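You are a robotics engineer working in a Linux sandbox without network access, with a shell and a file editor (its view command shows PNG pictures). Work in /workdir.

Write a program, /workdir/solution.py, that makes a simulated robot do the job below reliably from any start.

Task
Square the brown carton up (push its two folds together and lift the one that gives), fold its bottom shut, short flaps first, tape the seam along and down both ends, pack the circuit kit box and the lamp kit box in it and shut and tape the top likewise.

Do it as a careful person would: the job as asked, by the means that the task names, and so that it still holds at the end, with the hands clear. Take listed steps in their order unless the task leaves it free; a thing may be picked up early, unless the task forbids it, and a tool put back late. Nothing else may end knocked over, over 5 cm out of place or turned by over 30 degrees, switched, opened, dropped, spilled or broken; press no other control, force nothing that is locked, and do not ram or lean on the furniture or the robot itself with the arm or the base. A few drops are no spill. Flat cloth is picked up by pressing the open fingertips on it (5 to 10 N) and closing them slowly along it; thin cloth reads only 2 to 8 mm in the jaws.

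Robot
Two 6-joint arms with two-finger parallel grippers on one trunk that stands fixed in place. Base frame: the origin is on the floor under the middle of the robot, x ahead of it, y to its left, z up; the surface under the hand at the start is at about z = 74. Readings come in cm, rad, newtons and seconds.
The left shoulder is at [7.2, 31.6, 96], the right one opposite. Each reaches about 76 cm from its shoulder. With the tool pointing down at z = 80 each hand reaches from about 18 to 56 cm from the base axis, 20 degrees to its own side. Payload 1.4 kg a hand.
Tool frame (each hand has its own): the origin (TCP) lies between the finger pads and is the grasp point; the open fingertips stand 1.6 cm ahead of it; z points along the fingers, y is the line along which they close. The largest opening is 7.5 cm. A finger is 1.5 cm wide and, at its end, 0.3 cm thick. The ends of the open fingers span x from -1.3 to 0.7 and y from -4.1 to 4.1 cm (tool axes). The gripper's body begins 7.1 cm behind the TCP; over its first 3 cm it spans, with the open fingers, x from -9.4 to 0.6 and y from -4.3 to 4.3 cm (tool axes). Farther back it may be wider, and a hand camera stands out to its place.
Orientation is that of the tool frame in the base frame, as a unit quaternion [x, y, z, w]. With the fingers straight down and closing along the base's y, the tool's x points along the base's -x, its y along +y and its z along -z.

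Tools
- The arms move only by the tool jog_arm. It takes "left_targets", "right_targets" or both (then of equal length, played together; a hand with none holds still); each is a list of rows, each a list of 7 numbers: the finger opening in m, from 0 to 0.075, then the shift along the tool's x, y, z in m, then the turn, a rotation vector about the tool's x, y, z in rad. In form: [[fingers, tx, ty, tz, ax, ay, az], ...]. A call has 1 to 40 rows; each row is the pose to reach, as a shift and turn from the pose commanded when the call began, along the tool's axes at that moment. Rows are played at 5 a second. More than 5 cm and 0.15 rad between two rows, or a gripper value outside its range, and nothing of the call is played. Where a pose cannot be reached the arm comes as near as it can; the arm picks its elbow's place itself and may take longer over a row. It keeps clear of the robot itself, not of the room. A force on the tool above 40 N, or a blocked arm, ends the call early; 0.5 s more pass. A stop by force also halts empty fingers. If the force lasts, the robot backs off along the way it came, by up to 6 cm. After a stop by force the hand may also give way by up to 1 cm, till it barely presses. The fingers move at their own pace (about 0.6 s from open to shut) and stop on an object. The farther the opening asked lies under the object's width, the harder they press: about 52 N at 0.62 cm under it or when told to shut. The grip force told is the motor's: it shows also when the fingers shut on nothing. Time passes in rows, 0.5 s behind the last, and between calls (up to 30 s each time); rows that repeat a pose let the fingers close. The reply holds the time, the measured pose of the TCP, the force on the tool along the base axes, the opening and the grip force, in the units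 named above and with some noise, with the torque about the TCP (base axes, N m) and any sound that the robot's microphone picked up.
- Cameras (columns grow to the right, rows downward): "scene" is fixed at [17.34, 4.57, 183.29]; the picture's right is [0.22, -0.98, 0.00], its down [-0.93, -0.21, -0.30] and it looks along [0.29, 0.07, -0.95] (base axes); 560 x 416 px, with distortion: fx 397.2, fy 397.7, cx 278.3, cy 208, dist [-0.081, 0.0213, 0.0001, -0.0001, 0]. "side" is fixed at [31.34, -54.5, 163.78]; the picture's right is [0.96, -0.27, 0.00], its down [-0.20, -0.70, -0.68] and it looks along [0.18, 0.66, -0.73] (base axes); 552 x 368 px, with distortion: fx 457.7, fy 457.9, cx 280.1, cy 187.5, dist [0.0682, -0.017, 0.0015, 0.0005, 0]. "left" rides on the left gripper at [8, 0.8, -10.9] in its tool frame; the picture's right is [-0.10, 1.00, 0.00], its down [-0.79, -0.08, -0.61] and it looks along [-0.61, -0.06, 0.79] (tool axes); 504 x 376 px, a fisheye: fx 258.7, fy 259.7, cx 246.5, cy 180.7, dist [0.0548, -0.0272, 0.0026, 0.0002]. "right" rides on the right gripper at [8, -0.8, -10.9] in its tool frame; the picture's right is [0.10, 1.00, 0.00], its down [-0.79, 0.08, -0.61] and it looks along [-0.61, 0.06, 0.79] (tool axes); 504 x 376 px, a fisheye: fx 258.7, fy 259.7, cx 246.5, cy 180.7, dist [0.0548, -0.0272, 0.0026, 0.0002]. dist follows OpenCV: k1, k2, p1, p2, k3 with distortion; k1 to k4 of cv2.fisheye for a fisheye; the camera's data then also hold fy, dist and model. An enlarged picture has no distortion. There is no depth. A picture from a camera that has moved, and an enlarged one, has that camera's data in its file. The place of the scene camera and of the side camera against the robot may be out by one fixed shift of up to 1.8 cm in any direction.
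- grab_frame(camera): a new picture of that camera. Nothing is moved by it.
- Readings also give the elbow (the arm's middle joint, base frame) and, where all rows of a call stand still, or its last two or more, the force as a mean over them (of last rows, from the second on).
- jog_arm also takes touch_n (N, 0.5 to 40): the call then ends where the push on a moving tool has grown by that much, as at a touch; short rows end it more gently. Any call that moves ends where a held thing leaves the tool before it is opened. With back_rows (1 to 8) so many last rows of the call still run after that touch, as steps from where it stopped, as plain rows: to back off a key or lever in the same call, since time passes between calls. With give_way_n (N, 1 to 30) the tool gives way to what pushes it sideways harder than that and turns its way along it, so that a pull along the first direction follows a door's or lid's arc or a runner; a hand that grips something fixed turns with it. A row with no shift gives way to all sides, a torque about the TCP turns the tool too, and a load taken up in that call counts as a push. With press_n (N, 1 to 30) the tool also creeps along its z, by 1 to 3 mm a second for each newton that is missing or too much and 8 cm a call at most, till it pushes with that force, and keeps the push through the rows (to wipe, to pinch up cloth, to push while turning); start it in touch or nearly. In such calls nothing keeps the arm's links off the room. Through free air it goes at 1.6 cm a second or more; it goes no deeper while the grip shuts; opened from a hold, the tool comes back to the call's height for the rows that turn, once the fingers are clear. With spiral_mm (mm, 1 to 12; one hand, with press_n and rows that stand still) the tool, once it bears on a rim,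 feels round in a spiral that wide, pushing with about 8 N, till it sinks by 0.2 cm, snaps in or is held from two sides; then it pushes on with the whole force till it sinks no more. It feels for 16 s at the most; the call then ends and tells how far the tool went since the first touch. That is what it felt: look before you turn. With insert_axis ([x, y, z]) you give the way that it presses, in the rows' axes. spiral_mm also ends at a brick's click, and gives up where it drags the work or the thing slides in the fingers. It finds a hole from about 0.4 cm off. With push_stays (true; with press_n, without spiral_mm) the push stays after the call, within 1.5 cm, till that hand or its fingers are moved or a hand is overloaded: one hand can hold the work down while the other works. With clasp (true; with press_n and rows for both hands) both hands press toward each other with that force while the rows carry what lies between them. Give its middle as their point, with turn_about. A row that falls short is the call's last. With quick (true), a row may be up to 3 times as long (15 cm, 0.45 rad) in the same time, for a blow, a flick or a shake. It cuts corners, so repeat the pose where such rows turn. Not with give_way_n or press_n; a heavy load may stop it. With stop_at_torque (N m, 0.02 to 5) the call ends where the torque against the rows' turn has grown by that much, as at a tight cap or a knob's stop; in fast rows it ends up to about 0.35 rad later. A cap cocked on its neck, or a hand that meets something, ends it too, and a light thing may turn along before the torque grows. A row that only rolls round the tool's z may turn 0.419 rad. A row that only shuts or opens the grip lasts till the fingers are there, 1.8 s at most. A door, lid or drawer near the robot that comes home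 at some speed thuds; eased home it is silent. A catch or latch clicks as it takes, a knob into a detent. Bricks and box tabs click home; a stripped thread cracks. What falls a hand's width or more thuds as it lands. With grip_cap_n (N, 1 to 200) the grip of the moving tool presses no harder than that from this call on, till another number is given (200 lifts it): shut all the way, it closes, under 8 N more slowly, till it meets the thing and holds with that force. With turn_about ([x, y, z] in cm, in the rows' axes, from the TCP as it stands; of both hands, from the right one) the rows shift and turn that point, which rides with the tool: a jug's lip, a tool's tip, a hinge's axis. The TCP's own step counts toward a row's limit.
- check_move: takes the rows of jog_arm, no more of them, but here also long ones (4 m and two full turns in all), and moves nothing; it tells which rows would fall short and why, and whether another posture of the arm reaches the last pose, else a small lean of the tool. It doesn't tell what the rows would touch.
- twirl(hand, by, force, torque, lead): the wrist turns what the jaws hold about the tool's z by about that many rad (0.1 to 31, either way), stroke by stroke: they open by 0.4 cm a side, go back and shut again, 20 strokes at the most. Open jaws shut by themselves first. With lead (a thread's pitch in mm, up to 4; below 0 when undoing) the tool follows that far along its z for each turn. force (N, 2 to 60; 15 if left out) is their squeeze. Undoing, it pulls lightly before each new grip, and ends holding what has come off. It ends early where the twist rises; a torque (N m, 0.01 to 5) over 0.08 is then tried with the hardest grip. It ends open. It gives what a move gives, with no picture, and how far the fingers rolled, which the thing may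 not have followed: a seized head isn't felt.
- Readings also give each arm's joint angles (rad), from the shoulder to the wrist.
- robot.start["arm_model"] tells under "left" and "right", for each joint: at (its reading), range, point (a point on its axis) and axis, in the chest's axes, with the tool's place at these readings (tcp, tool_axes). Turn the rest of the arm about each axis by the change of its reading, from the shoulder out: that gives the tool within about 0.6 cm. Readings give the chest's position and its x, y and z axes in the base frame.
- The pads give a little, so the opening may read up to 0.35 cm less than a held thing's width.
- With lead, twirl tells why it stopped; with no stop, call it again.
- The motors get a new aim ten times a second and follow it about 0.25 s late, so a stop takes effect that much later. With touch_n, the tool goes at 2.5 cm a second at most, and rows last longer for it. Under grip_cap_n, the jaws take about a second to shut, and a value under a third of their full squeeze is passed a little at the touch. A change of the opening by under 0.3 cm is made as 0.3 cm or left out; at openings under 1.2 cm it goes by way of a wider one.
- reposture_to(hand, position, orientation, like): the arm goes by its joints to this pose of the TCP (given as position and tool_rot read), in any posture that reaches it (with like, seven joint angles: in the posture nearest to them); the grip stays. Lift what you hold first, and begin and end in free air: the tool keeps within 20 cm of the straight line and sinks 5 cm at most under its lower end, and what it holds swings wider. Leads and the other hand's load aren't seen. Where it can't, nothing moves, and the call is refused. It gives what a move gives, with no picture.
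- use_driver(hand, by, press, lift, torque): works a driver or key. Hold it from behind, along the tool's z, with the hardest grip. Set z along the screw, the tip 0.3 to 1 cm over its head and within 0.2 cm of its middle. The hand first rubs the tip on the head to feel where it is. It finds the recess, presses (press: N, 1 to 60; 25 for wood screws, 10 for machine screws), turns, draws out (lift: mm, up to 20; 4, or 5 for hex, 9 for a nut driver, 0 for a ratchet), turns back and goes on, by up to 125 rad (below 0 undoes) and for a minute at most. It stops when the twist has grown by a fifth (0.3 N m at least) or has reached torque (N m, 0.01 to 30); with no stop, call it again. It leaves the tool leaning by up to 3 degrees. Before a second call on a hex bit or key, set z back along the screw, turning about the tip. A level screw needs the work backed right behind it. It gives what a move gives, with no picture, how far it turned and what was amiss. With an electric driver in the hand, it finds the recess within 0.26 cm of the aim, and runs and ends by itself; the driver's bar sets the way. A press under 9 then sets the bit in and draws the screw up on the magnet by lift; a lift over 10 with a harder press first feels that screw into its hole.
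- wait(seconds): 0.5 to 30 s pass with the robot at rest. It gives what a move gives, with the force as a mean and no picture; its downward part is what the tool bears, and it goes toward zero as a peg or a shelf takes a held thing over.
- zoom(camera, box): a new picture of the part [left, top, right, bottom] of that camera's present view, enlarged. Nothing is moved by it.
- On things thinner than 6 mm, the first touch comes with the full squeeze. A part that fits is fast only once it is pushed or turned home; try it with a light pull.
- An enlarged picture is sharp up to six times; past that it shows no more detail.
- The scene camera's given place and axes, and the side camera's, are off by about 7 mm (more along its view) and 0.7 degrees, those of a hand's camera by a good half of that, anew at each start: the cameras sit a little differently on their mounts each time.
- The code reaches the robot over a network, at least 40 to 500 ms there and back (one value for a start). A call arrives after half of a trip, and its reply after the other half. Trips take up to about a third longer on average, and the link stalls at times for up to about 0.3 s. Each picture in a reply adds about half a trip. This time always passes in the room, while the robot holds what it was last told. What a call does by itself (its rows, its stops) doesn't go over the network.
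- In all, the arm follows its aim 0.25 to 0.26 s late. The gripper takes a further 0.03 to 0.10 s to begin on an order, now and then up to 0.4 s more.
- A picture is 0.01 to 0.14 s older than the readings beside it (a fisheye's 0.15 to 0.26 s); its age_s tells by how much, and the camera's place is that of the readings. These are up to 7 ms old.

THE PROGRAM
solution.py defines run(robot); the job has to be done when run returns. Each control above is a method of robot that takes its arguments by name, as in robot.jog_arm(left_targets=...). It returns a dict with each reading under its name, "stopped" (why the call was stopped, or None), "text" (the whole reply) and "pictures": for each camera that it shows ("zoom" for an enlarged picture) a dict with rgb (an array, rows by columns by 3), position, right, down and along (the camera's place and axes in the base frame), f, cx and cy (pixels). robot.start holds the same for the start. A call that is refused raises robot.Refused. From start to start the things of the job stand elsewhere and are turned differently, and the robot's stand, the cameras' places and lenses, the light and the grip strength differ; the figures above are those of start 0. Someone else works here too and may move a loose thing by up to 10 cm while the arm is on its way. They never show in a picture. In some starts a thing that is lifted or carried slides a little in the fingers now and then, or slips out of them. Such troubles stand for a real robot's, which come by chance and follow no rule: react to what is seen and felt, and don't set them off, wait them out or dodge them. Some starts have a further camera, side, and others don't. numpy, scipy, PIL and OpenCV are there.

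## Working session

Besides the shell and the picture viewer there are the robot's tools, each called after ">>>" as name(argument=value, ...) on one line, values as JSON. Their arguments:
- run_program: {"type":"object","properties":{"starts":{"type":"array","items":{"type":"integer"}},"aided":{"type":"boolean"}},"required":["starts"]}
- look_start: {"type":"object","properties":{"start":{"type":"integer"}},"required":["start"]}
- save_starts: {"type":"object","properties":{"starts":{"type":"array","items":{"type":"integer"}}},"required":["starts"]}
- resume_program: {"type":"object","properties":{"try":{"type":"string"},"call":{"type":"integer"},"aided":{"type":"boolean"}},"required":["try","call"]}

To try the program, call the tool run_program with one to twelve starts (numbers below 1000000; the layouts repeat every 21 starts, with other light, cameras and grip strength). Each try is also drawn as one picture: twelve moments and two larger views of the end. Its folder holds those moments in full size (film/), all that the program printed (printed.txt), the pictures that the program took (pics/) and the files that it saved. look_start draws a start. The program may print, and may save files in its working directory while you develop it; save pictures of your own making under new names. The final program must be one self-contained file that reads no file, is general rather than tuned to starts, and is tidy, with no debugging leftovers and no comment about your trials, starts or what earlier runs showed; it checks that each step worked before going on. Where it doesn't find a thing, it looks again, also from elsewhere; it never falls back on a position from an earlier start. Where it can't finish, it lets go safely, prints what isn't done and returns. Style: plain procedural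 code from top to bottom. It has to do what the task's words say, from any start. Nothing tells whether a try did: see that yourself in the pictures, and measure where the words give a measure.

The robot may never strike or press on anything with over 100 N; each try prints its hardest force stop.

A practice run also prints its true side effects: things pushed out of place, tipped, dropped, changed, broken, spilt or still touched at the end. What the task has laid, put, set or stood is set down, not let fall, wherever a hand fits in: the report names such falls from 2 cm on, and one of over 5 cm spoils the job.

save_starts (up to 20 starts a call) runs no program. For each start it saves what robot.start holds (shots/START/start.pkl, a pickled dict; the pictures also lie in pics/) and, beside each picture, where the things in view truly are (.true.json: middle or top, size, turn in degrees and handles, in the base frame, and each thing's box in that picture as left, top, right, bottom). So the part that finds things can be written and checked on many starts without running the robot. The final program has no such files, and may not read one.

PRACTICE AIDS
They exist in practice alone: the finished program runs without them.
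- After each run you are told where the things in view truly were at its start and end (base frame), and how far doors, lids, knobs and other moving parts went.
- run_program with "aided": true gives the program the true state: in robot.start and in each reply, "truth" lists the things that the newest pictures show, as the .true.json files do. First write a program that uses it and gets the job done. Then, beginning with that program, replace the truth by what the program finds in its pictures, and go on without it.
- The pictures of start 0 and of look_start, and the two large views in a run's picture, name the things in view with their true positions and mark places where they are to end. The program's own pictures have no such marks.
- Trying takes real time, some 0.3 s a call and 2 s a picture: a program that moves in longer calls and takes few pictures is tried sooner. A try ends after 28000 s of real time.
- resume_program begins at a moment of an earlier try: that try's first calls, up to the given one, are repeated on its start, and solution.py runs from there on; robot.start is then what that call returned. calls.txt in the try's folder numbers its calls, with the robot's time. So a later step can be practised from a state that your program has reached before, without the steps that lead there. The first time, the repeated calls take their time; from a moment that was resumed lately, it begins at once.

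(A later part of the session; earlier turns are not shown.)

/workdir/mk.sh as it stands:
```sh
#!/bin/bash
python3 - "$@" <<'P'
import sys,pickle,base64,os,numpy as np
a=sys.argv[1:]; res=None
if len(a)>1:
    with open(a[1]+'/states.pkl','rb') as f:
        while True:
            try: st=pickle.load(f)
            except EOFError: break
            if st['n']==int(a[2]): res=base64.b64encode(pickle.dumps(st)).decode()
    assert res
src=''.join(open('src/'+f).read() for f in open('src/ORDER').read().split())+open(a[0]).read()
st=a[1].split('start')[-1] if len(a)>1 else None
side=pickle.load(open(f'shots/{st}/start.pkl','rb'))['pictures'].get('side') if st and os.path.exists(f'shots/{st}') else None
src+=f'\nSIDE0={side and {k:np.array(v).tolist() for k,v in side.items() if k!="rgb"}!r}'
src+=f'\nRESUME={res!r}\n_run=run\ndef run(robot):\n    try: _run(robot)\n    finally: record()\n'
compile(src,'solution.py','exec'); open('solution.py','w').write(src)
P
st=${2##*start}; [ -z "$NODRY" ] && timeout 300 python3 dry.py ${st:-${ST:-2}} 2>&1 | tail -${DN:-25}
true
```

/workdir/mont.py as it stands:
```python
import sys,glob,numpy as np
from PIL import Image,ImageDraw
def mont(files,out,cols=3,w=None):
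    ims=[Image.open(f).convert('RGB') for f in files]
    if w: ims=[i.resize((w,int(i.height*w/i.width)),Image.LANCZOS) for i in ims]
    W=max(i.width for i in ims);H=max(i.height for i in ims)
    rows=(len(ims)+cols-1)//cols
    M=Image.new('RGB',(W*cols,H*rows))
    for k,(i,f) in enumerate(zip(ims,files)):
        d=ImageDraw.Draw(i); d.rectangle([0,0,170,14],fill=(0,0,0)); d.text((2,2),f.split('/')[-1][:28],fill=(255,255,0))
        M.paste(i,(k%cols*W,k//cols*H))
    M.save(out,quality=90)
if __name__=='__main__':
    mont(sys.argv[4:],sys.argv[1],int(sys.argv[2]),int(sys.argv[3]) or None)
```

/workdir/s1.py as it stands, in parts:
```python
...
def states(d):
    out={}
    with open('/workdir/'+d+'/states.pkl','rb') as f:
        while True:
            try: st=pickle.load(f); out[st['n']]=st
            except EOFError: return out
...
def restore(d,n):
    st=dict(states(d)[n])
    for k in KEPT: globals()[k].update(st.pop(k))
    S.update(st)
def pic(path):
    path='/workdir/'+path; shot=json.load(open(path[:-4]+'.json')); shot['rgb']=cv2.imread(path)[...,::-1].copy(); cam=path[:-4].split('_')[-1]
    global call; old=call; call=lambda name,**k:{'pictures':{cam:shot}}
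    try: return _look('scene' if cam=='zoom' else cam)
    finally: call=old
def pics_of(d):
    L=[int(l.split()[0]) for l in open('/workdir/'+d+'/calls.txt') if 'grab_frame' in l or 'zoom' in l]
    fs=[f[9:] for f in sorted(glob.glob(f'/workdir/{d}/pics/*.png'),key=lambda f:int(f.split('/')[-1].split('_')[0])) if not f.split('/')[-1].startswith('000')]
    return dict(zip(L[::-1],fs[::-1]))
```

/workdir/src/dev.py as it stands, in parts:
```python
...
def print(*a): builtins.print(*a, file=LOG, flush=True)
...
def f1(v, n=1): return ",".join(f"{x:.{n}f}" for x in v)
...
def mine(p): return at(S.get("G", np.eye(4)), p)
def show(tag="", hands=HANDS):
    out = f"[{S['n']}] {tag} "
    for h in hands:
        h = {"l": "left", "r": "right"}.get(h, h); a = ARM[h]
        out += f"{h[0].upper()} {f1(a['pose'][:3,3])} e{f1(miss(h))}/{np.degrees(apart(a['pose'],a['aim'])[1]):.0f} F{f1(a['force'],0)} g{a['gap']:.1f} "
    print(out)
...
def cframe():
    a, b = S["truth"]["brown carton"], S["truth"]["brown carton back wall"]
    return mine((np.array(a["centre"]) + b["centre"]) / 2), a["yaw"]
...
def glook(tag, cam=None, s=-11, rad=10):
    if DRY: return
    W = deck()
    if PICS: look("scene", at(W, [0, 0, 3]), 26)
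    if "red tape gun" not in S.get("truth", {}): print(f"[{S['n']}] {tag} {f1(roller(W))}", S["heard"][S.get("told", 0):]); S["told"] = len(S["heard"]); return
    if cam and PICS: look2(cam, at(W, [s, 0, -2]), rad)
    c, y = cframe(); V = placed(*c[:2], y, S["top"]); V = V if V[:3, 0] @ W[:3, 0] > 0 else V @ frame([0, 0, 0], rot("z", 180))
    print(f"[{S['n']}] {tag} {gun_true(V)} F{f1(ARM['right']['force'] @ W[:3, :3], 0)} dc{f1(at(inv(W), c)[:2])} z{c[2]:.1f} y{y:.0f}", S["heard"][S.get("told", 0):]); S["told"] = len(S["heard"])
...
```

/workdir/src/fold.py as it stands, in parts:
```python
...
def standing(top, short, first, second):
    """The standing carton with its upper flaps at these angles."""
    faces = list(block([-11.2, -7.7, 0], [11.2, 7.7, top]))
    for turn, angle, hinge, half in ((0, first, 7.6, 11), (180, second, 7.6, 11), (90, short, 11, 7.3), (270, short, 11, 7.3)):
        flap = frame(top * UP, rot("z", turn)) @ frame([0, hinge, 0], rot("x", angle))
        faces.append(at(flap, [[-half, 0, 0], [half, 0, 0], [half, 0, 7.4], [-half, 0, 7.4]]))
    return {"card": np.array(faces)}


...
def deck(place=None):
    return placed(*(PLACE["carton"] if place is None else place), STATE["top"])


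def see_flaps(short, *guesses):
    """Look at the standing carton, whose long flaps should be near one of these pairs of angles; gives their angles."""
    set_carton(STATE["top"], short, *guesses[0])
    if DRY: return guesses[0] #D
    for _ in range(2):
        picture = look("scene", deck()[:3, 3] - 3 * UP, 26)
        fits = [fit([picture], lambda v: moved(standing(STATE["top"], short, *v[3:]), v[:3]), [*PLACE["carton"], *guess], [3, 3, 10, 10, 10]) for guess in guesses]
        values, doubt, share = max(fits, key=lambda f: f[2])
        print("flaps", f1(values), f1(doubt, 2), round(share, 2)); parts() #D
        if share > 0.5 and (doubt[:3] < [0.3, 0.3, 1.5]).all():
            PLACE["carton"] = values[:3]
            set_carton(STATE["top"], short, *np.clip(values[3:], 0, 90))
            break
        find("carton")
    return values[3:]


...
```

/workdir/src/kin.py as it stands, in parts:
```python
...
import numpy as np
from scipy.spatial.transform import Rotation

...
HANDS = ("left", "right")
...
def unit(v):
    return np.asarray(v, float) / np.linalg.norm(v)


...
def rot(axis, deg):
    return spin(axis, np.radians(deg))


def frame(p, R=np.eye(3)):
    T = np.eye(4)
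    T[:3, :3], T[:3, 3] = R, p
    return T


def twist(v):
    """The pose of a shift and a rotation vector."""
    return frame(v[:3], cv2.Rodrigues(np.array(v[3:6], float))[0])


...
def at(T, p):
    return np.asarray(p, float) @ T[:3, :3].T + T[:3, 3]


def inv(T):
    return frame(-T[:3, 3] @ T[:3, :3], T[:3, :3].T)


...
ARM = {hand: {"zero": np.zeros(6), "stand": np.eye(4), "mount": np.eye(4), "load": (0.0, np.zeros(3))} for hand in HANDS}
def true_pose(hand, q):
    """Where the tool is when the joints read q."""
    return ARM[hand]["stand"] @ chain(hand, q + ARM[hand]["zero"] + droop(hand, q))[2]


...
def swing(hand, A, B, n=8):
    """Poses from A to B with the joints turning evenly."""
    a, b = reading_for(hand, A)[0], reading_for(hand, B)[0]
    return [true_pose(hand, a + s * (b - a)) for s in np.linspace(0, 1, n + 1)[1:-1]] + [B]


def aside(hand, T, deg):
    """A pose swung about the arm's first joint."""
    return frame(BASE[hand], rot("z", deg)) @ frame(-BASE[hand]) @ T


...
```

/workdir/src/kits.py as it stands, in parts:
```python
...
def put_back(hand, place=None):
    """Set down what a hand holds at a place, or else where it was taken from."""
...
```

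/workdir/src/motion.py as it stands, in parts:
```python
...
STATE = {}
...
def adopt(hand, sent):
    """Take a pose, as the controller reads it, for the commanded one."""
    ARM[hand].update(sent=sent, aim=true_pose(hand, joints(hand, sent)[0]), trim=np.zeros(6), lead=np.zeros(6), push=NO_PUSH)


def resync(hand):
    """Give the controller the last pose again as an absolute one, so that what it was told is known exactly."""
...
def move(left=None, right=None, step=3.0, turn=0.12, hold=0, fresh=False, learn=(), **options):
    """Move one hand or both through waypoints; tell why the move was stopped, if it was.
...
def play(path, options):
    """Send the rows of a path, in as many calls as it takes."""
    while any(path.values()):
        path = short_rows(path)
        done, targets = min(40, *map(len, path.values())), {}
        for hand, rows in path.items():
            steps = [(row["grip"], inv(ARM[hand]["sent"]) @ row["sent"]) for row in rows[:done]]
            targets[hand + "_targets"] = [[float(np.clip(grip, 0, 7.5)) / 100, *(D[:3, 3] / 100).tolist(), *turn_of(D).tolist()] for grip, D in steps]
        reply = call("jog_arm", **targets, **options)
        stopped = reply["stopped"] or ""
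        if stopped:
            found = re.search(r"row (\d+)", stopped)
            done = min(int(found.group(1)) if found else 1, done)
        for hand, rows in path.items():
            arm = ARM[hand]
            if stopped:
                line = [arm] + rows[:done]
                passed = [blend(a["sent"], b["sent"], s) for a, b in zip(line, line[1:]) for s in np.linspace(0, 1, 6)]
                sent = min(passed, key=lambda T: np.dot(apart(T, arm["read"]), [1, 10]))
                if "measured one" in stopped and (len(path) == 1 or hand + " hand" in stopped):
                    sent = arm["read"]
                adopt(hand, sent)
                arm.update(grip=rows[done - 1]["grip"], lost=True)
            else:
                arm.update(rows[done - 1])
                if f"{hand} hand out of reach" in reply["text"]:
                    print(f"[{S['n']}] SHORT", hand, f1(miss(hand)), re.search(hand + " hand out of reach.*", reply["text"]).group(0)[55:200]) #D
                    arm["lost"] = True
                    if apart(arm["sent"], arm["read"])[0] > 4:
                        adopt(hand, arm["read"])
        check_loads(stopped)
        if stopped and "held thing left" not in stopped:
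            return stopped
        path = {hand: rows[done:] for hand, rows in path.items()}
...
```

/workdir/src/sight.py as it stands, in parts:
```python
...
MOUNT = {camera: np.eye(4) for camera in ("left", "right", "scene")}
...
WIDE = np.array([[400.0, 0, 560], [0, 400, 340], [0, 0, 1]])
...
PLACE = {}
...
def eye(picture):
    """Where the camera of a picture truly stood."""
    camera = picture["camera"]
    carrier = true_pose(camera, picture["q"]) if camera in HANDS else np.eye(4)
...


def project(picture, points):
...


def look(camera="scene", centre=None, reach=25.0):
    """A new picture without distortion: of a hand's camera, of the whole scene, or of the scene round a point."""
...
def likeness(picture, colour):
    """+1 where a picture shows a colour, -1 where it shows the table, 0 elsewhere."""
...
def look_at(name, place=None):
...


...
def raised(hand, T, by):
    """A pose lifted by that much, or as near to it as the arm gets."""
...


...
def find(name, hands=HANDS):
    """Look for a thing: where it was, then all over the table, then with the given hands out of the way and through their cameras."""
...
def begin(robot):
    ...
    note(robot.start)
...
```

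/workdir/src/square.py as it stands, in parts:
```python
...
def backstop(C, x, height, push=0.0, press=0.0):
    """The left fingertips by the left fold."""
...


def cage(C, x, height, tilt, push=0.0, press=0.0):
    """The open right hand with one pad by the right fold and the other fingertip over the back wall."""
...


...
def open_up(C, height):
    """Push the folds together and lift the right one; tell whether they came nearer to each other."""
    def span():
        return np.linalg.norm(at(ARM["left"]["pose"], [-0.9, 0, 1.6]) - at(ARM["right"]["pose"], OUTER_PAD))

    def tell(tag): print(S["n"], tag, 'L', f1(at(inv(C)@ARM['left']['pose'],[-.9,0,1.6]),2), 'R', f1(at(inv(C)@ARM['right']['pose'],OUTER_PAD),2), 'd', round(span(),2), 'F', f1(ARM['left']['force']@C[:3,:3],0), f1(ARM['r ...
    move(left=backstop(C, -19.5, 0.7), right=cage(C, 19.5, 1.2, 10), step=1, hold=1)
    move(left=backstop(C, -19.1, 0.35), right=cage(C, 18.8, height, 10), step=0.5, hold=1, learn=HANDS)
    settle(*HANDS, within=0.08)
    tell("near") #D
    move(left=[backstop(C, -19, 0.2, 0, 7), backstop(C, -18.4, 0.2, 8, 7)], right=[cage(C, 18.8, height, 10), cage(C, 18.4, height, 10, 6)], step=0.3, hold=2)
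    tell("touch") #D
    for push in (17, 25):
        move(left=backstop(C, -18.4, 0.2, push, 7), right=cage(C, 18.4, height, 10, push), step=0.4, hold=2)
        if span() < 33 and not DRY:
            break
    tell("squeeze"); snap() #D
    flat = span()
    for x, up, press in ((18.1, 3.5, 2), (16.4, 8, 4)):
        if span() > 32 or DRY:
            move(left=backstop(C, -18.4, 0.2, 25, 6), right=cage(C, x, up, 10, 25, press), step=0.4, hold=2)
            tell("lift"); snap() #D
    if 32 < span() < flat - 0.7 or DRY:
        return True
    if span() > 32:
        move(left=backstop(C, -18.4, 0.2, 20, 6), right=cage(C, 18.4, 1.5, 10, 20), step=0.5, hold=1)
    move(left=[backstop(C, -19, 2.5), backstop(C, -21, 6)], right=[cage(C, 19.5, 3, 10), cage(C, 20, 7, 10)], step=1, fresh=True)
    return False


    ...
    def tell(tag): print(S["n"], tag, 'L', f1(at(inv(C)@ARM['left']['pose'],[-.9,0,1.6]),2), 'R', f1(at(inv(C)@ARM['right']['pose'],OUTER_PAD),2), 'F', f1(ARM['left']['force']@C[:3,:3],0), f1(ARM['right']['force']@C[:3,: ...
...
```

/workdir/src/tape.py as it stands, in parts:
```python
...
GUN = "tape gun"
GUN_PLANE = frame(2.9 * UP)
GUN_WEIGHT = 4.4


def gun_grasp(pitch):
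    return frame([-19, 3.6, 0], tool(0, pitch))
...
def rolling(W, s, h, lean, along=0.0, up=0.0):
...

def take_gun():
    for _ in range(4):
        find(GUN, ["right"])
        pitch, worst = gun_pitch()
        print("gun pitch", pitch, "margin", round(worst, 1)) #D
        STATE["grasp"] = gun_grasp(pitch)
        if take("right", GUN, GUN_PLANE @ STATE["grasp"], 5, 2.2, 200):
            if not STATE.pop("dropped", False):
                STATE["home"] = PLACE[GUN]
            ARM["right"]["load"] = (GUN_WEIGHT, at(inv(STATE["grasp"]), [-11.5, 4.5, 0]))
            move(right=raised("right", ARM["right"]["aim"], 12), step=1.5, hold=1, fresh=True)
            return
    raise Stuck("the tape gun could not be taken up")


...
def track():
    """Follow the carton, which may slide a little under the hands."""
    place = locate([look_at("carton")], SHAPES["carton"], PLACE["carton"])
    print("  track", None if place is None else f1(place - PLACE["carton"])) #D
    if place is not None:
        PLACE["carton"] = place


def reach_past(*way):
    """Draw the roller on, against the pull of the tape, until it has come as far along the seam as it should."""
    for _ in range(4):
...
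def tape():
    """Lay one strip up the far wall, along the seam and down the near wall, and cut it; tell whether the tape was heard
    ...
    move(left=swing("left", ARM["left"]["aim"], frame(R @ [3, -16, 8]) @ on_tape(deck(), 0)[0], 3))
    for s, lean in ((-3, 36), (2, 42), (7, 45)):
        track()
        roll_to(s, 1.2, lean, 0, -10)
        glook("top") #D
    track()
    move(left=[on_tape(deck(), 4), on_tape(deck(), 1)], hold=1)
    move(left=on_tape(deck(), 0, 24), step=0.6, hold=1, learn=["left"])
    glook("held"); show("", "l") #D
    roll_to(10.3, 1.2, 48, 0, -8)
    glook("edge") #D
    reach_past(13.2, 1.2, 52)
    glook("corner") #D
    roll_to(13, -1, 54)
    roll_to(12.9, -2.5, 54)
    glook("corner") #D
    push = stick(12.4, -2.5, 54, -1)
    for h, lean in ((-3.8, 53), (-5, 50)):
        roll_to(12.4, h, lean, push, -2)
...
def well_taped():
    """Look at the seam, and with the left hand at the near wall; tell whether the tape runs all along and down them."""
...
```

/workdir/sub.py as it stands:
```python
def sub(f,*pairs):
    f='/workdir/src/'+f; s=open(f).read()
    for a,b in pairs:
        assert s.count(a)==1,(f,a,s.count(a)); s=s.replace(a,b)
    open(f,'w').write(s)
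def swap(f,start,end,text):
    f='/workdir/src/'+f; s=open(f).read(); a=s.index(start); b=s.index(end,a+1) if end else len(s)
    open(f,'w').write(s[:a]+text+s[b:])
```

```bash
cd /workdir; cat > tr.py <<'E'
import sys
a=sys.argv[1:]; exec(open('/workdir/s1.py').read())
st=states('runs/'+a[0]); calls={int(l.split()[0]):l.split()[-1][:4] for l in open('/workdir/runs/'+a[0]+'/calls.txt') if l[0].isdigit()}
for n in range(int(a[1]),int(a[2])+1):
    if n not in st: continue
    s=dict(st[n])
    for k in KEPT: globals()[k].update(s.pop(k))
    S.update(s); T=S['truth']; out=f"{n} {calls.get(n,'')} "
    for h in HANDS: out+=f"{h[0].upper()} {f1(ARM[h]['pose'][:3,3],0)} F{f1(ARM[h]['force'],0)} "
    for w in a[3:]:
        if w=='carton': c=T['brown carton']; out+=f"| c {f1(cframe()[0])} y{c['yaw']:.0f} t{c['tilt']} "
        else:
            t=next((t for k,t in T.items() if w in k),None)
            if t: out+=f"| {w[0]} {f1(mine(t['centre']))} y{t['yaw']:.0f} t{t['tilt']} "
    print(out)
E
python3 tr.py 093_start1 408 421 carton gun; python3 tr.py 093_start1 360 364 gun;  python3 tr.py 093_start5 190 200 carton gun
```

```text
408 jog_ L 44,-7,85 F-2,3,21 R 22,-15,98 F-11,2,-5 | c 42.0,-11.6,79.2 y11 t90 | g 25.7,-13.8,94.7 y30 t99 
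409 jog_ L 44,-7,85 F-1,1,20 R 23,-15,98 F-11,1,-4 | c 42.2,-11.6,79.2 y12 t90 | g 26.8,-13.9,94.5 y29 t97 
410 jog_ L 44,-7,85 F-1,2,20 R 19,-16,105 F-2,-0,-6 | c 42.2,-11.6,79.2 y12 t90 | g 23.6,-15.0,102.9 y21 t94 
411 jog_ L 44,-7,85 F0,-1,17 R 23,-22,105 F-3,2,-8 | c 42.4,-11.8,79.2 y13 t90 | g 27.3,-22.5,102.9 y3 t99 
412 jog_ L 42,6,94 F4,-3,0 R 24,-23,105 F0,0,-7 | c 43.4,-13.0,79.2 y21 t90 | g 28.2,-23.1,103.1 y0 t97 
413 jog_ L 42,6,94 F2,-1,-2 R 55,-48,80 F0,0,-1 | c 45.7,-14.2,79.2 y32 t90 | g 60.0,-45.4,78.9 y10 t8 
414 jog_ L 42,6,94 F2,-2,-1 R 55,-48,80 F-3,1,0 | c 45.7,-14.2,79.2 y32 t90 | g 60.1,-45.5,78.8 y10 t8 
415 jog_ L 42,6,94 F2,-1,-2 R 55,-48,80 F-3,2,-0 | c 45.7,-14.2,79.2 y32 t90 | g 60.2,-45.5,78.8 y10 t8 
416 jog_ L 42,6,94 F2,-1,-1 R 56,-49,78 F-1,-0,2 | c 45.7,-14.2,79.2 y32 t90 | g 61.2,-45.9,77.4 y11 t3 
417 jog_ L 42,6,94 F2,-1,-2 R 56,-49,77 F-3,3,4 | c 45.7,-14.2,79.2 y32 t90 | g 61.1,-45.9,77.1 y11 t2 
418 jog_ L 42,6,94 F1,-2,-0 R 55,-48,76 F-3,1,1 | c 45.7,-14.2,79.2 y32 t90 | g 61.1,-45.8,76.9 y10 t0 
419 jog_ L 42,6,94 F1,-1,-1 R 55,-48,88 F1,-0,-4 | c 45.7,-14.2,79.2 y32 t90 | g 61.1,-45.8,76.9 y10 t0 
420 jog_ L 24,48,99 F-1,1,-2 R 24,-48,99 F4,-2,2 | c 45.7,-14.2,79.2 y32 t90 | g 61.1,-45.8,76.9 y10 t0 
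421 zoom L 24,48,99 F-1,1,-2 R 24,-48,99 F4,-2,2 | c 45.7,-14.2,79.2 y32 t90 | g 61.1,-45.8,76.9 y10 t0 
360 jog_ L 38,-12,86 F1,-1,10 R 55,-48,77 F-0,-0,3 | g 59.5,-45.6,76.9 y10 t0 
361 jog_ L 38,-12,86 F-0,-0,10 R 55,-48,77 F-2,0,4 | g 59.5,-45.6,76.9 y10 t0 
362 jog_ L 38,-12,86 F0,-0,10 R 55,-48,88 F0,-1,-8 | g 59.3,-45.7,88.0 y10 t2 
363 jog_ L 38,-12,86 F-0,0,9 R 53,-9,102 F-11,0,-6 | g 55.9,-7.9,98.3 y31 t97 
364 jog_ L 38,-11,85 F1,-2,24 R 54,-9,100 F1,0,-2 | g 56.4,-7.7,95.9 y38 t98 
190 jog_ L 43,-9,92 F-2,2,22 R 14,-15,107 F1,-1,-1 | c 40.7,-13.7,86.6 y-173 t90 | g 18.8,-15.4,105.7 y8 t92 
191 zoom L 43,-9,92 F-2,2,22 R 14,-15,107 F1,-1,-1 | c 40.7,-13.7,86.6 y-173 t90 | g 18.8,-15.4,105.7 y8 t92 
192 jog_ L 43,-9,92 F-2,2,21 R 15,-16,105 F-0,2,-5 | c 40.7,-13.7,86.6 y-173 t90 | g 19.2,-16.7,104.5 y6 t92 
193 jog_ L 43,-9,92 F-3,1,21 R 15,-16,104 F-2,2,-3 | c 40.7,-13.7,86.6 y-173 t90 | g 19.1,-16.4,103.0 y7 t93 
194 jog_ L 43,-9,92 F-2,3,22 R 15,-16,104 F-4,0,-3 | c 40.7,-13.7,86.6 y-173 t90 | g 19.5,-16.2,102.3 y8 t92 
195 jog_ L 43,-9,92 F-3,2,21 R 15,-16,104 F-5,2,-7 | c 40.7,-13.7,86.6 y-173 t90 | g 19.5,-16.2,102.2 y7 t91 
196 jog_ L 43,-9,92 F-2,3,22 R 16,-16,102 F-5,-2,-1 | c 40.7,-13.7,86.6 y-173 t90 | g 19.9,-16.5,100.0 y5 t88 
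197 jog_ L 43,-9,92 F-2,2,21 R 17,-16,102 F-7,-2,-3 | c 40.7,-13.7,86.6 y-173 t90 | g 20.8,-16.3,99.1 y5 t89 
198 jog_ L 43,-9,92 F-1,2,21 R 18,-16,102 F-4,-1,-9 | c 40.7,-13.7,86.6 y-173 t90 | g 22.1,-15.9,99.6 y5 t89 
199 jog_ L 43,-9,92 F-1,2,21 R 20,-16,104 F-7,-0,-11 | c 40.9,-13.8,86.6 y-172 t90 | g 23.5,-15.8,100.4 y6 t89 
200 jog_ L 43,-9,92 F-1,2,20 R 18,-16,112 F-0,1,-8 | c 40.9,-13.8,86.6 y-172 t90 | g 21.6,-16.1,110.2 y6 t90 
```

```bash
cd /workdir; python3 - <<'E'
from sub import *
# A: exact command after any stop
swap('motion.py','''        for hand, rows in path.items():
            arm = ARM[hand]
            if stopped:''','''            else:
                arm.update(rows[done - 1])''','''        for hand, rows in path.items():
            arm = ARM[hand]
            if stopped:
                adopt(hand, arm["read"])
                arm["grip"] = rows[done - 1]["grip"]
                resync(hand)
''')
sub('square.py',('''    tell("touch") #D
    for push in (17, 25):
        move(left=backstop(C, -18.4, 0.2, push, 7), right=cage(C, 18.4, height, 10, push), step=0.4, hold=2)
        if span() < 33 and not DRY:
            break
''','''    tell("touch") #D
    low, push = max(0.2, at(inv(C) @ ARM["left"]["pose"], [-0.9, 0, 1.6])[2] + 0.1), 13
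    while push < 25 and (span() > 33 or DRY) and np.linalg.norm(ARM["left"]["force"]) < 32:
        push += 4
        move(left=backstop(C, -18.4, low, push, 7), right=cage(C, 18.4, height, 10, push), step=0.4, hold=2)
'''),
('''        if span() > 32 or DRY:
            move(left=backstop(C, -18.4, 0.2, 25, 6), right=cage(C, x, up, 10, 25, press), step=0.4, hold=2)
''','''        if span() > 32 or DRY:
            move(left=backstop(C, -18.4, low, push, 6), right=cage(C, x, up, 10, push, press), step=0.4, hold=2)
'''),
('''        move(left=backstop(C, -18.4, 0.2, 20, 6), right=cage(C, 18.4, 1.5, 10, 20), step=0.5, hold=1)''','''        move(left=backstop(C, -18.4, low, 17, 6), right=cage(C, 18.4, 1.5, 10, 17), step=0.5, hold=1)'''))
sub('fold.py',('((0, first, 7.6, 11), (180, second, 7.6, 11), (90, short, 11, 7.3), (270, short, 11, 7.3))','((0, first, 7.8, 11), (180, second, 7.8, 11), (90, short, 11.25, 7.3), (270, short, 11.25, 7.3))'),
('''[*PLACE["carton"], *guess], [3, 3, 10, 10, 10]) for guess in guesses]''','''[*PLACE["carton"], *guess], [3, 3, 10] + [10 if any(guess) else 2] * 2)
                for guess in guesses]'''))
sub('tape.py',('''    glook("held"); show("", "l") #D
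''','''    track()
    glook("held"); show("", "l") #D
'''))
E
cat > e63.py <<'E'
def run(robot):
    begin(robot)
    ARM["right"]["held"] = {"name": GUN, "grasp": GUN_PLANE @ STATE["grasp"], "opening": 5}
    look("right"); look_at(GUN)
    ARM["right"]["load"] = (GUN_WEIGHT, at(inv(STATE["grasp"]), [-11.5, 4.5, 0]))
    move(right=raised("right", ARM["right"]["aim"], 12), step=1.5, hold=1, fresh=True)
    look("right")
    W = deck()
    above = rolling(W, -14.5, 3, 30)[0]
    beside = aside("right", above, -18)
    move(right=swing("right", ARM["right"]["aim"], beside), hold=1)
    look("right"); look("scene", at(ARM["right"]["pose"] @ inv(STATE["grasp"]), [-10, 4, 0]), 20); glook("beside")
    move(right=swing("right", beside, above, 3) + [rolling(W, -14.5, -2, 22)], hold=1)
    move(right=rolling(W, -13.6, -4, 17), step=0.5, hold=1, learn=["right"])
    look("right"); look("scene", at(ARM["right"]["pose"] @ inv(STATE["grasp"]), [-10, 4, 0]), 20); glook("ready")
E
./mk.sh e63.py runs/093_start1 361 | tail -3
```

```text
dry ok, calls to 365
```

>>> resume_program(try="093_start1", call=361, aided=true)

```text
start 1: the program ran to its end; ended at 794 s after 11 calls; force stops 0; side effects: carton back top is still touched; carton front top is still touched; tape gun is still touched; picture: runs/094_start1/film.png
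truly, at the start (base frame, cm): brown carton middle [49.7, -10.2, 74.2], turned -59.0 degrees; circuit kit box middle [51.2, 13.3, 77.2], turned 169.0 degrees; brown carton inside top [45.9, -12.5, 81.8], turned -59.0 degrees; lamp kit box middle [48.2, 24.9, 77.2], turned 20.0 degrees; brown carton back bottom flap middle [49.9, -27.6, 75.1], turned to 0.0 degrees (shut 90.0, open 0.0); brown carton right bottom flap middle [52.1, -30.4, 74.4], turned to -0.0 degrees (shut 90.0, open 0.0); red tape gun middle [58.6, -46.1, 76.9], turned 10.0 degrees; brown carton front bottom flap middle [42.1, -14.8, 74.2], turned to 0.0 degrees (shut 90.0, open 0.0); brown carton left bottom flap middle [40.7, -11.6, 74.8], turned to 0.0 degrees (shut 90.0, open 0.0); brown carton back wall middle [57.5, -23.0, 75.1], turned to 178.0 degrees (shut 90.0, open 0.0); brown carton right wall middle [59.3, -26.1, 74.4], turned to 2.0 degrees (shut 90.0, open 0.0)
truly, at the end (base frame, cm): brown carton middle [41.0, -3.9, 79.2], turned 10.0 degrees; circuit kit box middle [42.5, -16.6, 78.0], turned 10.0 degrees; brown carton inside top [42.3, -11.4, 74.8], turned 10.0 degrees; lamp kit box middle [41.7, -9.4, 78.0], turned -165.0 degrees; brown carton left top flap middle [35.3, -12.7, 83.9], turned to 89.7 degrees (shut 90.0, open 0.0); brown carton front top flap middle [41.6, -7.6, 84.3], turned to 90.0 degrees (shut 90.0, open 0.0); brown carton back top flap middle [43.4, -15.2, 84.3], turned to 90.0 degrees (shut 90.0, open 0.0); red tape gun middle [56.3, -7.9, 96.1], turned 40.0 degrees; brown carton left wall middle [31.5, -13.4, 79.2], turned to 88.5 degrees (shut 90.0, open 0.0); brown carton back wall middle [44.1, -18.9, 79.2], turned to 91.5 degrees (shut 90.0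, open 0.0); brown carton left bottom flap middle [35.3, -12.7, 74.5], turned to 89.7 degrees (shut 90.0, open 0.0); brown carton right top flap middle [49.8, -10.1, 83.9], turned to 89.7 degrees (shut 90.0, open 0.0); brown carton front bottom flap middle [41.6, -7.6, 74.2], turned to 90.0 degrees (shut 90.0, open 0.0); brown carton back bottom flap middle [43.4, -15.2, 74.2], turned to 90.0 degrees (shut 90.0, open 0.0); brown carton right bottom flap middle [49.8, -10.1, 74.5], turned to 89.7 degrees (shut 90.0, open 0.0); brown carton right wall middle [53.5, -9.4, 79.2], turned to 88.5 degrees (shut 90.0, open 0.0)
truly, parts that move: brown carton back bottom flap turns from 90 (shut) to 0 (open) degrees: 0 at the start, -1.7 to 90.3 on the way, 90 at the end; brown carton right bottom flap turns from 90 (shut) to 0 (open) degrees: -0 at the start, -0 to 122.2 on the way, 89.7 at the end; brown carton front bottom flap turns from 90 (shut) to 0 (open) degrees: 0 at the start, -1.5 to 90.3 on the way, 90 at the end; brown carton left bottom flap turns from 90 (shut) to 0 (open) degrees: 0 at the start, 0 to 126.8 on the way, 89.7 at the end; brown carton back wall turns from 90 (shut) to 0 (open) degrees: 178 at the start, 45 to 178 on the way, 91.5 at the end; brown carton right wall turns from 90 (shut) to 0 (open) degrees: 2 at the start, 2 to 135 on the way, 88.5 at the end; brown carton left wall turns from 90 (shut) to 0 (open) degrees: 2 at the start, 2 to 135 on the way, 88.5 at the end; brown carton left top flap turns from 90 (shut) to 0 (open) degrees: 0 at the start, 0 to 103.7 on the way, 89.7 at the end
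```

```bash
cd /workdir; cat runs/094_start1/log.txt; ls runs/094_start1/pics/*.png | tail -7; python3 mont.py v/a.jpg 4 400 $(ls -v runs/094_start1/pics/*.png | tail -7)
```

```text
[368] beside roller true -16.2,16.5,2.3 l30 read -15.4,18.0,2.4 l28 F1,-1,-7 dc0.0,0.5 z79.2 y10 
[372] ready roller true -13.2,-3.9,-3.6 l17 read -13.4,-0.2,-3.9 l17 F12,-3,-6 dc0.0,0.5 z79.2 y10 
runs/094_start1/pics/410_right.png
runs/094_start1/pics/411_zoom.png
runs/094_start1/pics/413_right.png
runs/094_start1/pics/415_right.png
runs/094_start1/pics/416_zoom.png
runs/094_start1/pics/419_right.png
runs/094_start1/pics/420_zoom.png
```

View /workdir/v/a.jpg

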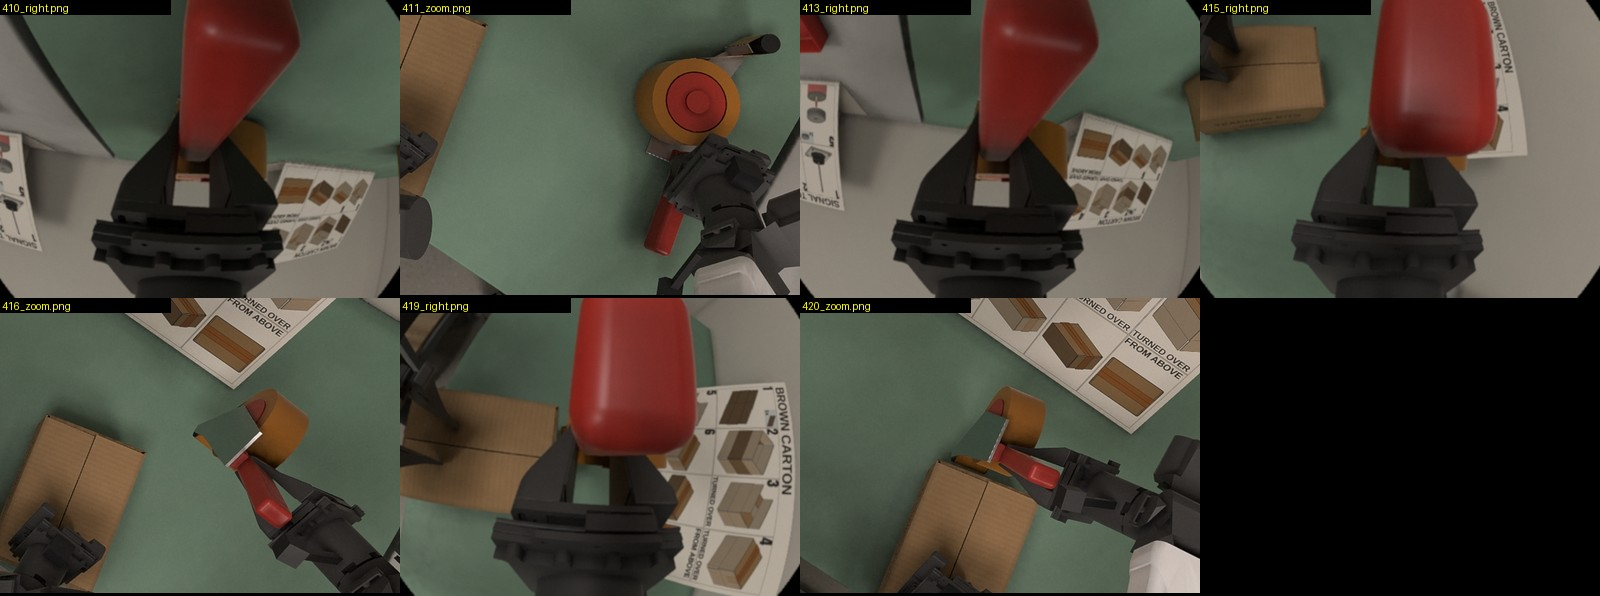

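```bash
cd /workdir; cat > t2.py <<'E'
exec(open('/workdir/s1.py').read())
from scipy.optimize import minimize
d='runs/094_start1'; P=pics_of(d); st=states(d); data=[]
for k,f in sorted(P.items()):
    if 'right' in f and k in st:
        restore(d,k); p=pic(f); cam=inv(true_pose('right',p['q']))@p['eye']; data.append((k,p,cam,S['grasp'].copy()))
print([k for k,*_ in data], np.degrees(np.arcsin(-data[0][3][2,2])))
dirs=np.array([unit(v) for v in itertools.product((-1,-.4,0,.4,1),repeat=3) if max(map(abs,v))==1])
def pts(g):
    xe,yc,hw,zc,hh,r=g
    c=np.array([[x,yc+a*(hw-r),zc+b*(hh-r)] for x in (xe+r,-19) for a in (-1,1) for b in (-1,1)])
    return (c[:,None]+r*dirs).reshape(-1,3)
def mask(g,slip,cam,grasp,K=4):
    G=frame([-19,3.6,0])@frame([0,0,0],rot('y',-slip))@frame([19,-3.6,0])@grasp
    p=at(inv(G@cam),pts(g))@WIDE.T; xy=p[:,:2]/np.maximum(p[:,2:],.3)
    m=np.zeros((700,1120),np.uint8); cv2.fillConvexPoly(m,cv2.convexHull((16*np.clip(xy,-5000,5000)).astype(np.int32)),1,shift=4); return m
R=380
reds=[(likeness(p,'red')>0).astype(np.uint8) for _,p,_,_ in data]
def cost(v):
    sl=[0,v[6],v[7],v[8]]
    return sum((mask(v[:6],s,cam,gr)[:R,300:900]!=r[:R,300:900]).sum() for s,(k,p,cam,gr),r in zip(sl,data,reds))
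x=np.array([-29.5,3.6,1.1,0,1.5,.4,0,10,10])
for _ in range(3):
    o=minimize(cost,x,method='Nelder-Mead',options=dict(initial_simplex=np.vstack([x,x+np.diag([.4,.15,.1,.2,.2,.15,1,2,2])]),maxfev=700)); x=o.x; print(x,o.fun)
ims=[]
for s,(k,p,cam,gr),r in zip([0,*x[6:]],data,reds):
    im=p['rgb'][...,::-1].copy()
    for m,c in ((r,(0,255,0)),(mask(x[:6],s,cam,gr),(255,255,255))): cv2.drawContours(im,cv2.findContours(m,cv2.RETR_EXTERNAL,cv2.CHAIN_APPROX_NONE)[0],-1,c,2)
    ims.append(im[:500,350:850])
cv2.imwrite('/workdir/v/a.jpg',cv2.resize(np.hstack(ims),None,fx=.7,fy=.7))
E
python3 t2.py
```

```text
[362, 365, 367, 371] 51.0
[-29.44   3.78   1.19  -0.13   1.69   0.38   0.03   8.49   8.29] 30095.0
[-29.44   3.78   1.19  -0.15   1.71   0.4    0.     8.56   8.3 ] 30012.0
[-29.44   3.78   1.2   -0.16   1.73   0.45   0.07   8.57   8.39] 29832.0
```

View /workdir/v/a.jpg

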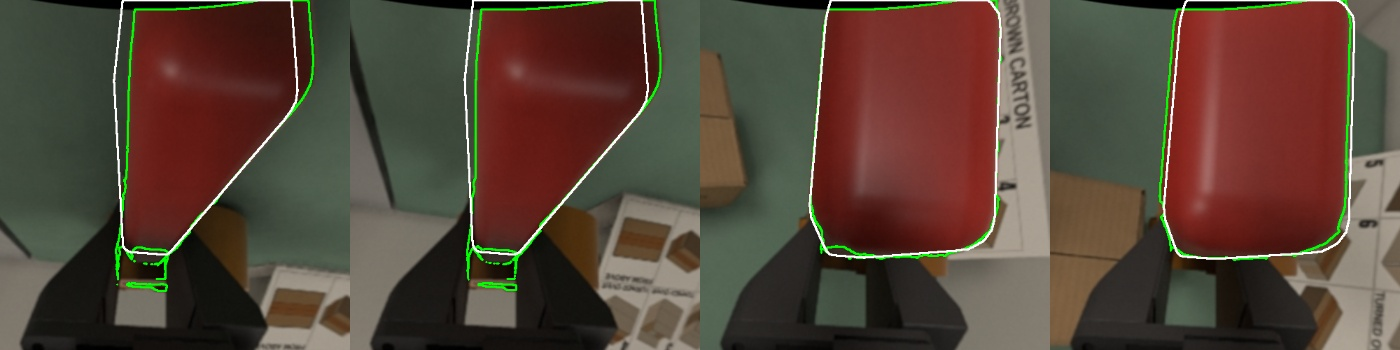

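```bash
cd /workdir; python3 - <<'E'
from sub import *
sub('kin.py',('from scipy.spatial','from scipy.optimize import minimize\nfrom scipy.spatial'))
sub('tape.py',('''GUN_WEIGHT = 4.4
''','''GUN_WEIGHT = 4.4
HANDLE = np.array([np.add(corner, 0.43 * unit(way)) for corner in itertools.product((-29.02, -19), (2.83, 4.37), (-1.27, 1.27))
                   for way in itertools.product((-1, 0, 1), repeat=3) if any(way)])
'''),
('''def take_gun():''','''def fit_handle(points, axes):
    """The shift and turn about the grasp point, along some of their six axes, that lay the handle's points on the red
    that the right hand's camera sees; none if nothing does."""
    if DRY: return np.zeros(6) #D
    picture, grasp = look("right"), STATE["grasp"]
    picture["eye"] = grasp @ picture["seat"] @ MOUNT["right"]
    red = likeness(picture, "red")[30:350:2, 300:900:2] > 0
    steps = np.diag([0.2, 0.2, 0.2, 0.02, 0.02, 0.02])[axes]

    def misfit(v):
        seen = project(picture, at(twist(v @ steps), points - grasp[:3, 3]) + grasp[:3, 3])
        mask = cv2.fillConvexPoly(np.zeros(red.shape, np.uint8), cv2.convexHull((8 * (seen - [300, 30])).astype(np.int32)), 1, shift=4)
        return np.sum(mask != red) / max(red.sum(), 500) + 0.0004 * v[1:] @ v[1:]

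    first = min(np.outer(np.arange(-12, 20), np.eye(len(axes))[0]), key=misfit)
    best = minimize(misfit, first, method="Nelder-Mead", options={"initial_simplex": first + np.eye(len(axes) + 1, len(axes)), "xatol": 0.05})
    print("  handle", f1(best.x @ steps * [1, 1, 1, 57.3, 57.3, 57.3]), round(best.fun, 2)) #D
    return best.x @ steps * (best.fun < 0.2)


def follow_gun():
    """Allow for the gun's having turned or slid between the pads; tell by how many degrees it has just turned."""
    slip, pivot = fit_handle(STATE["handle"], [4, 0, 5]) * [1, 0, 0, 0, 1, 0], frame(STATE["grasp"][:3, 3])
    STATE["grasp"] = pivot @ inv(twist(slip)) @ inv(pivot) @ STATE["grasp"]
    ARM["right"]["held"]["grasp"] = GUN_PLANE @ STATE["grasp"]
    return np.degrees(abs(slip[4]))


def take_gun():'''),
('''            ARM["right"]["load"] = (GUN_WEIGHT''','''            STATE["handle"] = HANDLE + fit_handle(HANDLE, [2, 0, 1])[:3]
            ARM["right"]["load"] = (GUN_WEIGHT'''),
('''            move(right=raised("right", ARM["right"]["aim"], 12), step=1.5, hold=1, fresh=True)
            return
''','''            move(right=raised("right", ARM["right"]["aim"], 12), step=1.5, hold=1, fresh=True)
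            move(right=swing("right", ARM["right"]["aim"], aside("right", rolling(deck(), -14.5, 3, 30)[0], -18)), hold=1)
            if follow_gun() < 5:
                return
            put_back("right", STATE["home"])
'''),
('''    for _ in range(4):
        find(GUN, ["right"])''','''    """Take the gun up and bring it beside the carton's far end; if it turns in the fingers on the way, take it anew."""
    for _ in range(6):
        find(GUN, ["right"])'''),
('''    above = rolling(W, -14.5, 3, 30)[0]
    beside = aside("right", above, -18)
    move(right=swing("right", ARM["right"]["aim"], beside) + swing("right", beside, above, 3) + [rolling(W, -14.5, -2, 22)], hold=1)
''','''    move(right=swing("right", ARM["right"]["aim"], rolling(W, -14.5, 3, 30)[0], 3) + [rolling(W, -14.5, -2, 22)], hold=1)
    follow_gun()
'''),
('''    if place is not None:
        PLACE["carton"] = place

''','''    if place is not None:
        PLACE["carton"] = place
    if (ARM["right"].get("held") or {}).get("name") == GUN:
        follow_gun()

'''),
('''    """Follow the carton, which may slide a little under the hands."""''','''    """Follow the carton, which may slide a little under the hands, and the gun, which may slide in the fingers."""'''),
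('''    W = deck()
    above = rolling(W, 12, 5, 46)[0]''','''    follow_gun()
    W = deck()
    above = rolling(W, 12, 5, 46)[0]'''))
E
cat > e64.py <<'E'
_run0 = run
def run(robot):
    begin(robot)
    take_gun(); tape(); put_back("right", STATE["home"]); print(well_taped())
E
./mk.sh e64.py runs/093_start1 354 | tail -3
```

```text
gun pitch 51 margin 3.8
dry ok, calls to 409
```

>>> resume_program(try="093_start1", call=354, aided=true)

```text
start 1: the program ran to its end; ended at 931 s after 92 calls; force stops 0; side effects: none; picture: runs/095_start1/film.png
truly, at the start (base frame, cm): brown carton middle [49.7, -10.2, 74.2], turned -59.0 degrees; circuit kit box middle [51.2, 13.3, 77.2], turned 169.0 degrees; brown carton inside top [45.9, -12.5, 81.8], turned -59.0 degrees; lamp kit box middle [48.2, 24.9, 77.2], turned 20.0 degrees; brown carton back bottom flap middle [49.9, -27.6, 75.1], turned to 0.0 degrees (shut 90.0, open 0.0); brown carton right bottom flap middle [52.1, -30.4, 74.4], turned to -0.0 degrees (shut 90.0, open 0.0); red tape gun middle [58.6, -46.1, 76.9], turned 10.0 degrees; brown carton front bottom flap middle [42.1, -14.8, 74.2], turned to 0.0 degrees (shut 90.0, open 0.0); brown carton left bottom flap middle [40.7, -11.6, 74.8], turned to 0.0 degrees (shut 90.0, open 0.0); brown carton back wall middle [57.5, -23.0, 75.1], turned to 178.0 degrees (shut 90.0, open 0.0); brown carton right wall middle [59.3, -26.1, 74.4], turned to 2.0 degrees (shut 90.0, open 0.0)
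truly, at the end (base frame, cm): brown carton middle [41.2, -3.8, 79.2], turned 10.0 degrees; circuit kit box middle [42.7, -16.5, 78.0], turned 10.0 degrees; brown carton inside top [42.6, -11.4, 74.8], turned 10.0 degrees; lamp kit box middle [42.0, -9.3, 78.0], turned -165.0 degrees; brown carton left top flap middle [35.5, -12.6, 83.9], turned to 90.0 degrees (shut 90.0, open 0.0); brown carton left wall middle [31.8, -13.4, 79.2], turned to 88.6 degrees (shut 90.0, open 0.0); brown carton back wall middle [44.3, -18.9, 79.2], turned to 91.4 degrees (shut 90.0, open 0.0); brown carton back top flap middle [43.6, -15.1, 84.3], turned to 90.1 degrees (shut 90.0, open 0.0); red tape gun middle [59.7, -45.6, 76.9], turned 12.0 degrees; brown carton left bottom flap middle [35.5, -12.6, 74.5], turned to 89.7 degrees (shut 90.0, open 0.0)
truly, parts that move: brown carton back bottom flap turns from 90 (shut) to 0 (open) degrees: 0 at the start, -1.7 to 90.3 on the way, 90 at the end; brown carton right bottom flap turns from 90 (shut) to 0 (open) degrees: -0 at the start, -0 to 122.2 on the way, 89.7 at the end; brown carton front bottom flap turns from 90 (shut) to 0 (open) degrees: 0 at the start, -1.5 to 90.3 on the way, 90 at the end; brown carton left bottom flap turns from 90 (shut) to 0 (open) degrees: 0 at the start, 0 to 126.8 on the way, 89.7 at the end; brown carton back wall turns from 90 (shut) to 0 (open) degrees: 178 at the start, 45 to 178 on the way, 91.4 at the end; brown carton right wall turns from 90 (shut) to 0 (open) degrees: 2 at the start, 2 to 135 on the way, 88.6 at the end; brown carton left wall turns from 90 (shut) to 0 (open) degrees: 2 at the start, 2 to 135 on the way, 88.6 at the end; brown carton left top flap turns from 90 (shut)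 to 0 (open) degrees: 0 at the start, 0 to 103.7 on the way, 90 at the end
```

```bash
cd /workdir; cut -c1-120 runs/095_start1/log.txt | grep -vE "track|press|tilt|down|\] up"
```

```text
gun pitch 51 margin 3.8
  confirm tape gun -0.05,-0.01,-0.04 0.07,0.22,0.66
[362] gripped R 55.1,-48.0,76.8 e0.1,0.0,-0.1/0 F-4,-0,2 g2.2 
  handle 0.1,0.4,-0.1,0.0,0.0,0.0 0.02
  handle 0.0,0.0,0.0,0.0,9.8,1.8 0.01
gun pitch 51 margin 3.8
  confirm tape gun 0.00,0.03,0.10 0.13,0.46,1.14
[380] gripped R 55.4,-47.9,76.8 e0.0,-0.0,-0.1/0 F3,-2,2 g2.2 
  handle 0.1,0.4,-0.2,0.0,0.0,0.0 0.02
  handle -0.1,0.0,0.0,0.0,-0.7,1.0 0.02
  handle 0.0,0.0,0.0,0.0,0.1,0.8 0.03
[387] ready roller true -13.3,-0.6,-3.9 l16 read -13.6,-0.1,-3.9 l17 F12,-2,-5 dc0.0,0.5 z79.2 y10 
[387]  L 37.6,-11.4,84.8 e-0.3,0.2,-1.5/1 F0,-0,23 g4.8 
  handle -0.0,0.0,0.0,0.0,0.0,3.0 0.04
[395] high roller true -11.8,-0.8,2.9 l25 read -11.6,-0.1,2.9 l24 F3,-0,-7 dc-0.1,0.4 z79.2 y10 
  handle 0.0,0.0,0.0,0.0,-0.2,2.4 0.03
[398] over roller true -10.4,-0.6,2.6 l28 read -10.2,0.2,2.4 l27 F-6,1,-3 dc-0.1,0.4 z79.2 y10 
[399] land roller true -9.7,-0.1,0.9 l28 read -9.4,0.8,0.5 l27 F-2,2,5 dc-0.1,0.4 z79.2 y10 
  handle 0.0,0.0,0.0,0.0,0.0,2.2 0.04
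[405] top roller true -3.1,-0.6,0.8 l37 read -2.7,0.0,0.4 l35 F-1,-1,3 dc0.0,0.4 z79.2 y10 rip, rip
  handle -0.0,0.0,0.0,0.0,0.1,2.4 0.06
[408] top roller true 1.9,-0.4,0.9 l43 read 2.4,0.0,0.4 l41 F-5,1,3 dc-0.0,0.4 z79.2 y10 rip, rip
  handle 0.1,0.0,0.0,0.0,0.1,2.1 0.05
[411] top roller true 6.6,-0.1,0.8 l46 read 6.8,0.4,0.3 l45 F-3,1,3 dc-0.0,0.4 z79.2 y10 rip, rip, rip
  handle -0.0,0.0,0.0,0.0,0.1,2.3 0.06
  handle -0.0,0.0,0.0,0.0,0.0,2.3 0.05
[417] held roller true 6.6,-0.0,0.8 l46 read 6.9,0.3,0.3 l45 F-2,0,3 dc0.0,0.4 z79.2 y10 
[417]  L 44.0,-6.9,84.3 e-0.9,0.7,-1.5/3 F-5,7,23 g0.0 
[418] edge roller true 9.9,0.0,0.9 l50 read 10.1,0.2,0.3 l48 F-2,1,2 dc0.0,0.4 z79.2 y10 rip, rip
  handle -0.0,0.0,0.0,0.0,0.1,2.5 0.07
[421] corner roller true 12.7,-0.5,1.7 l55 read 12.9,-0.6,1.0 l53 F1,-2,-7 dc0.0,0.4 z79.2 y10 
[423] corner roller true 12.6,-0.4,-1.4 l56 read 12.9,-0.5,-2.1 l55 F0,1,-2 dc0.0,0.4 z79.2 y10 
[429] heard snap
  handle -0.0,0.0,0.0,0.0,0.2,0.4 0.03
flaps 42.6,-10.9,-168.8,90.0,90.0 0.09,0.08,0.56,10.00,10.00 0.94
[442]  c 42.7,-11.3,79.2 y10 t90 wall - 89 b(lrfb) 90 - - - t(lrfb) 90 - - 90
  tape r 0.22,0.21,0.21,0.21,0.21,0.21,0.21,0.21,0.20,0.20,0.19 b 0.51,0.51,0.50,0.50,0.47,0.46,0.45,0.44,0.41,0.40,0.39
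  tape r 0.22,0.21,0.21,0.21,0.22 b 0.55,0.52,0.52,0.52,0.51
True
```

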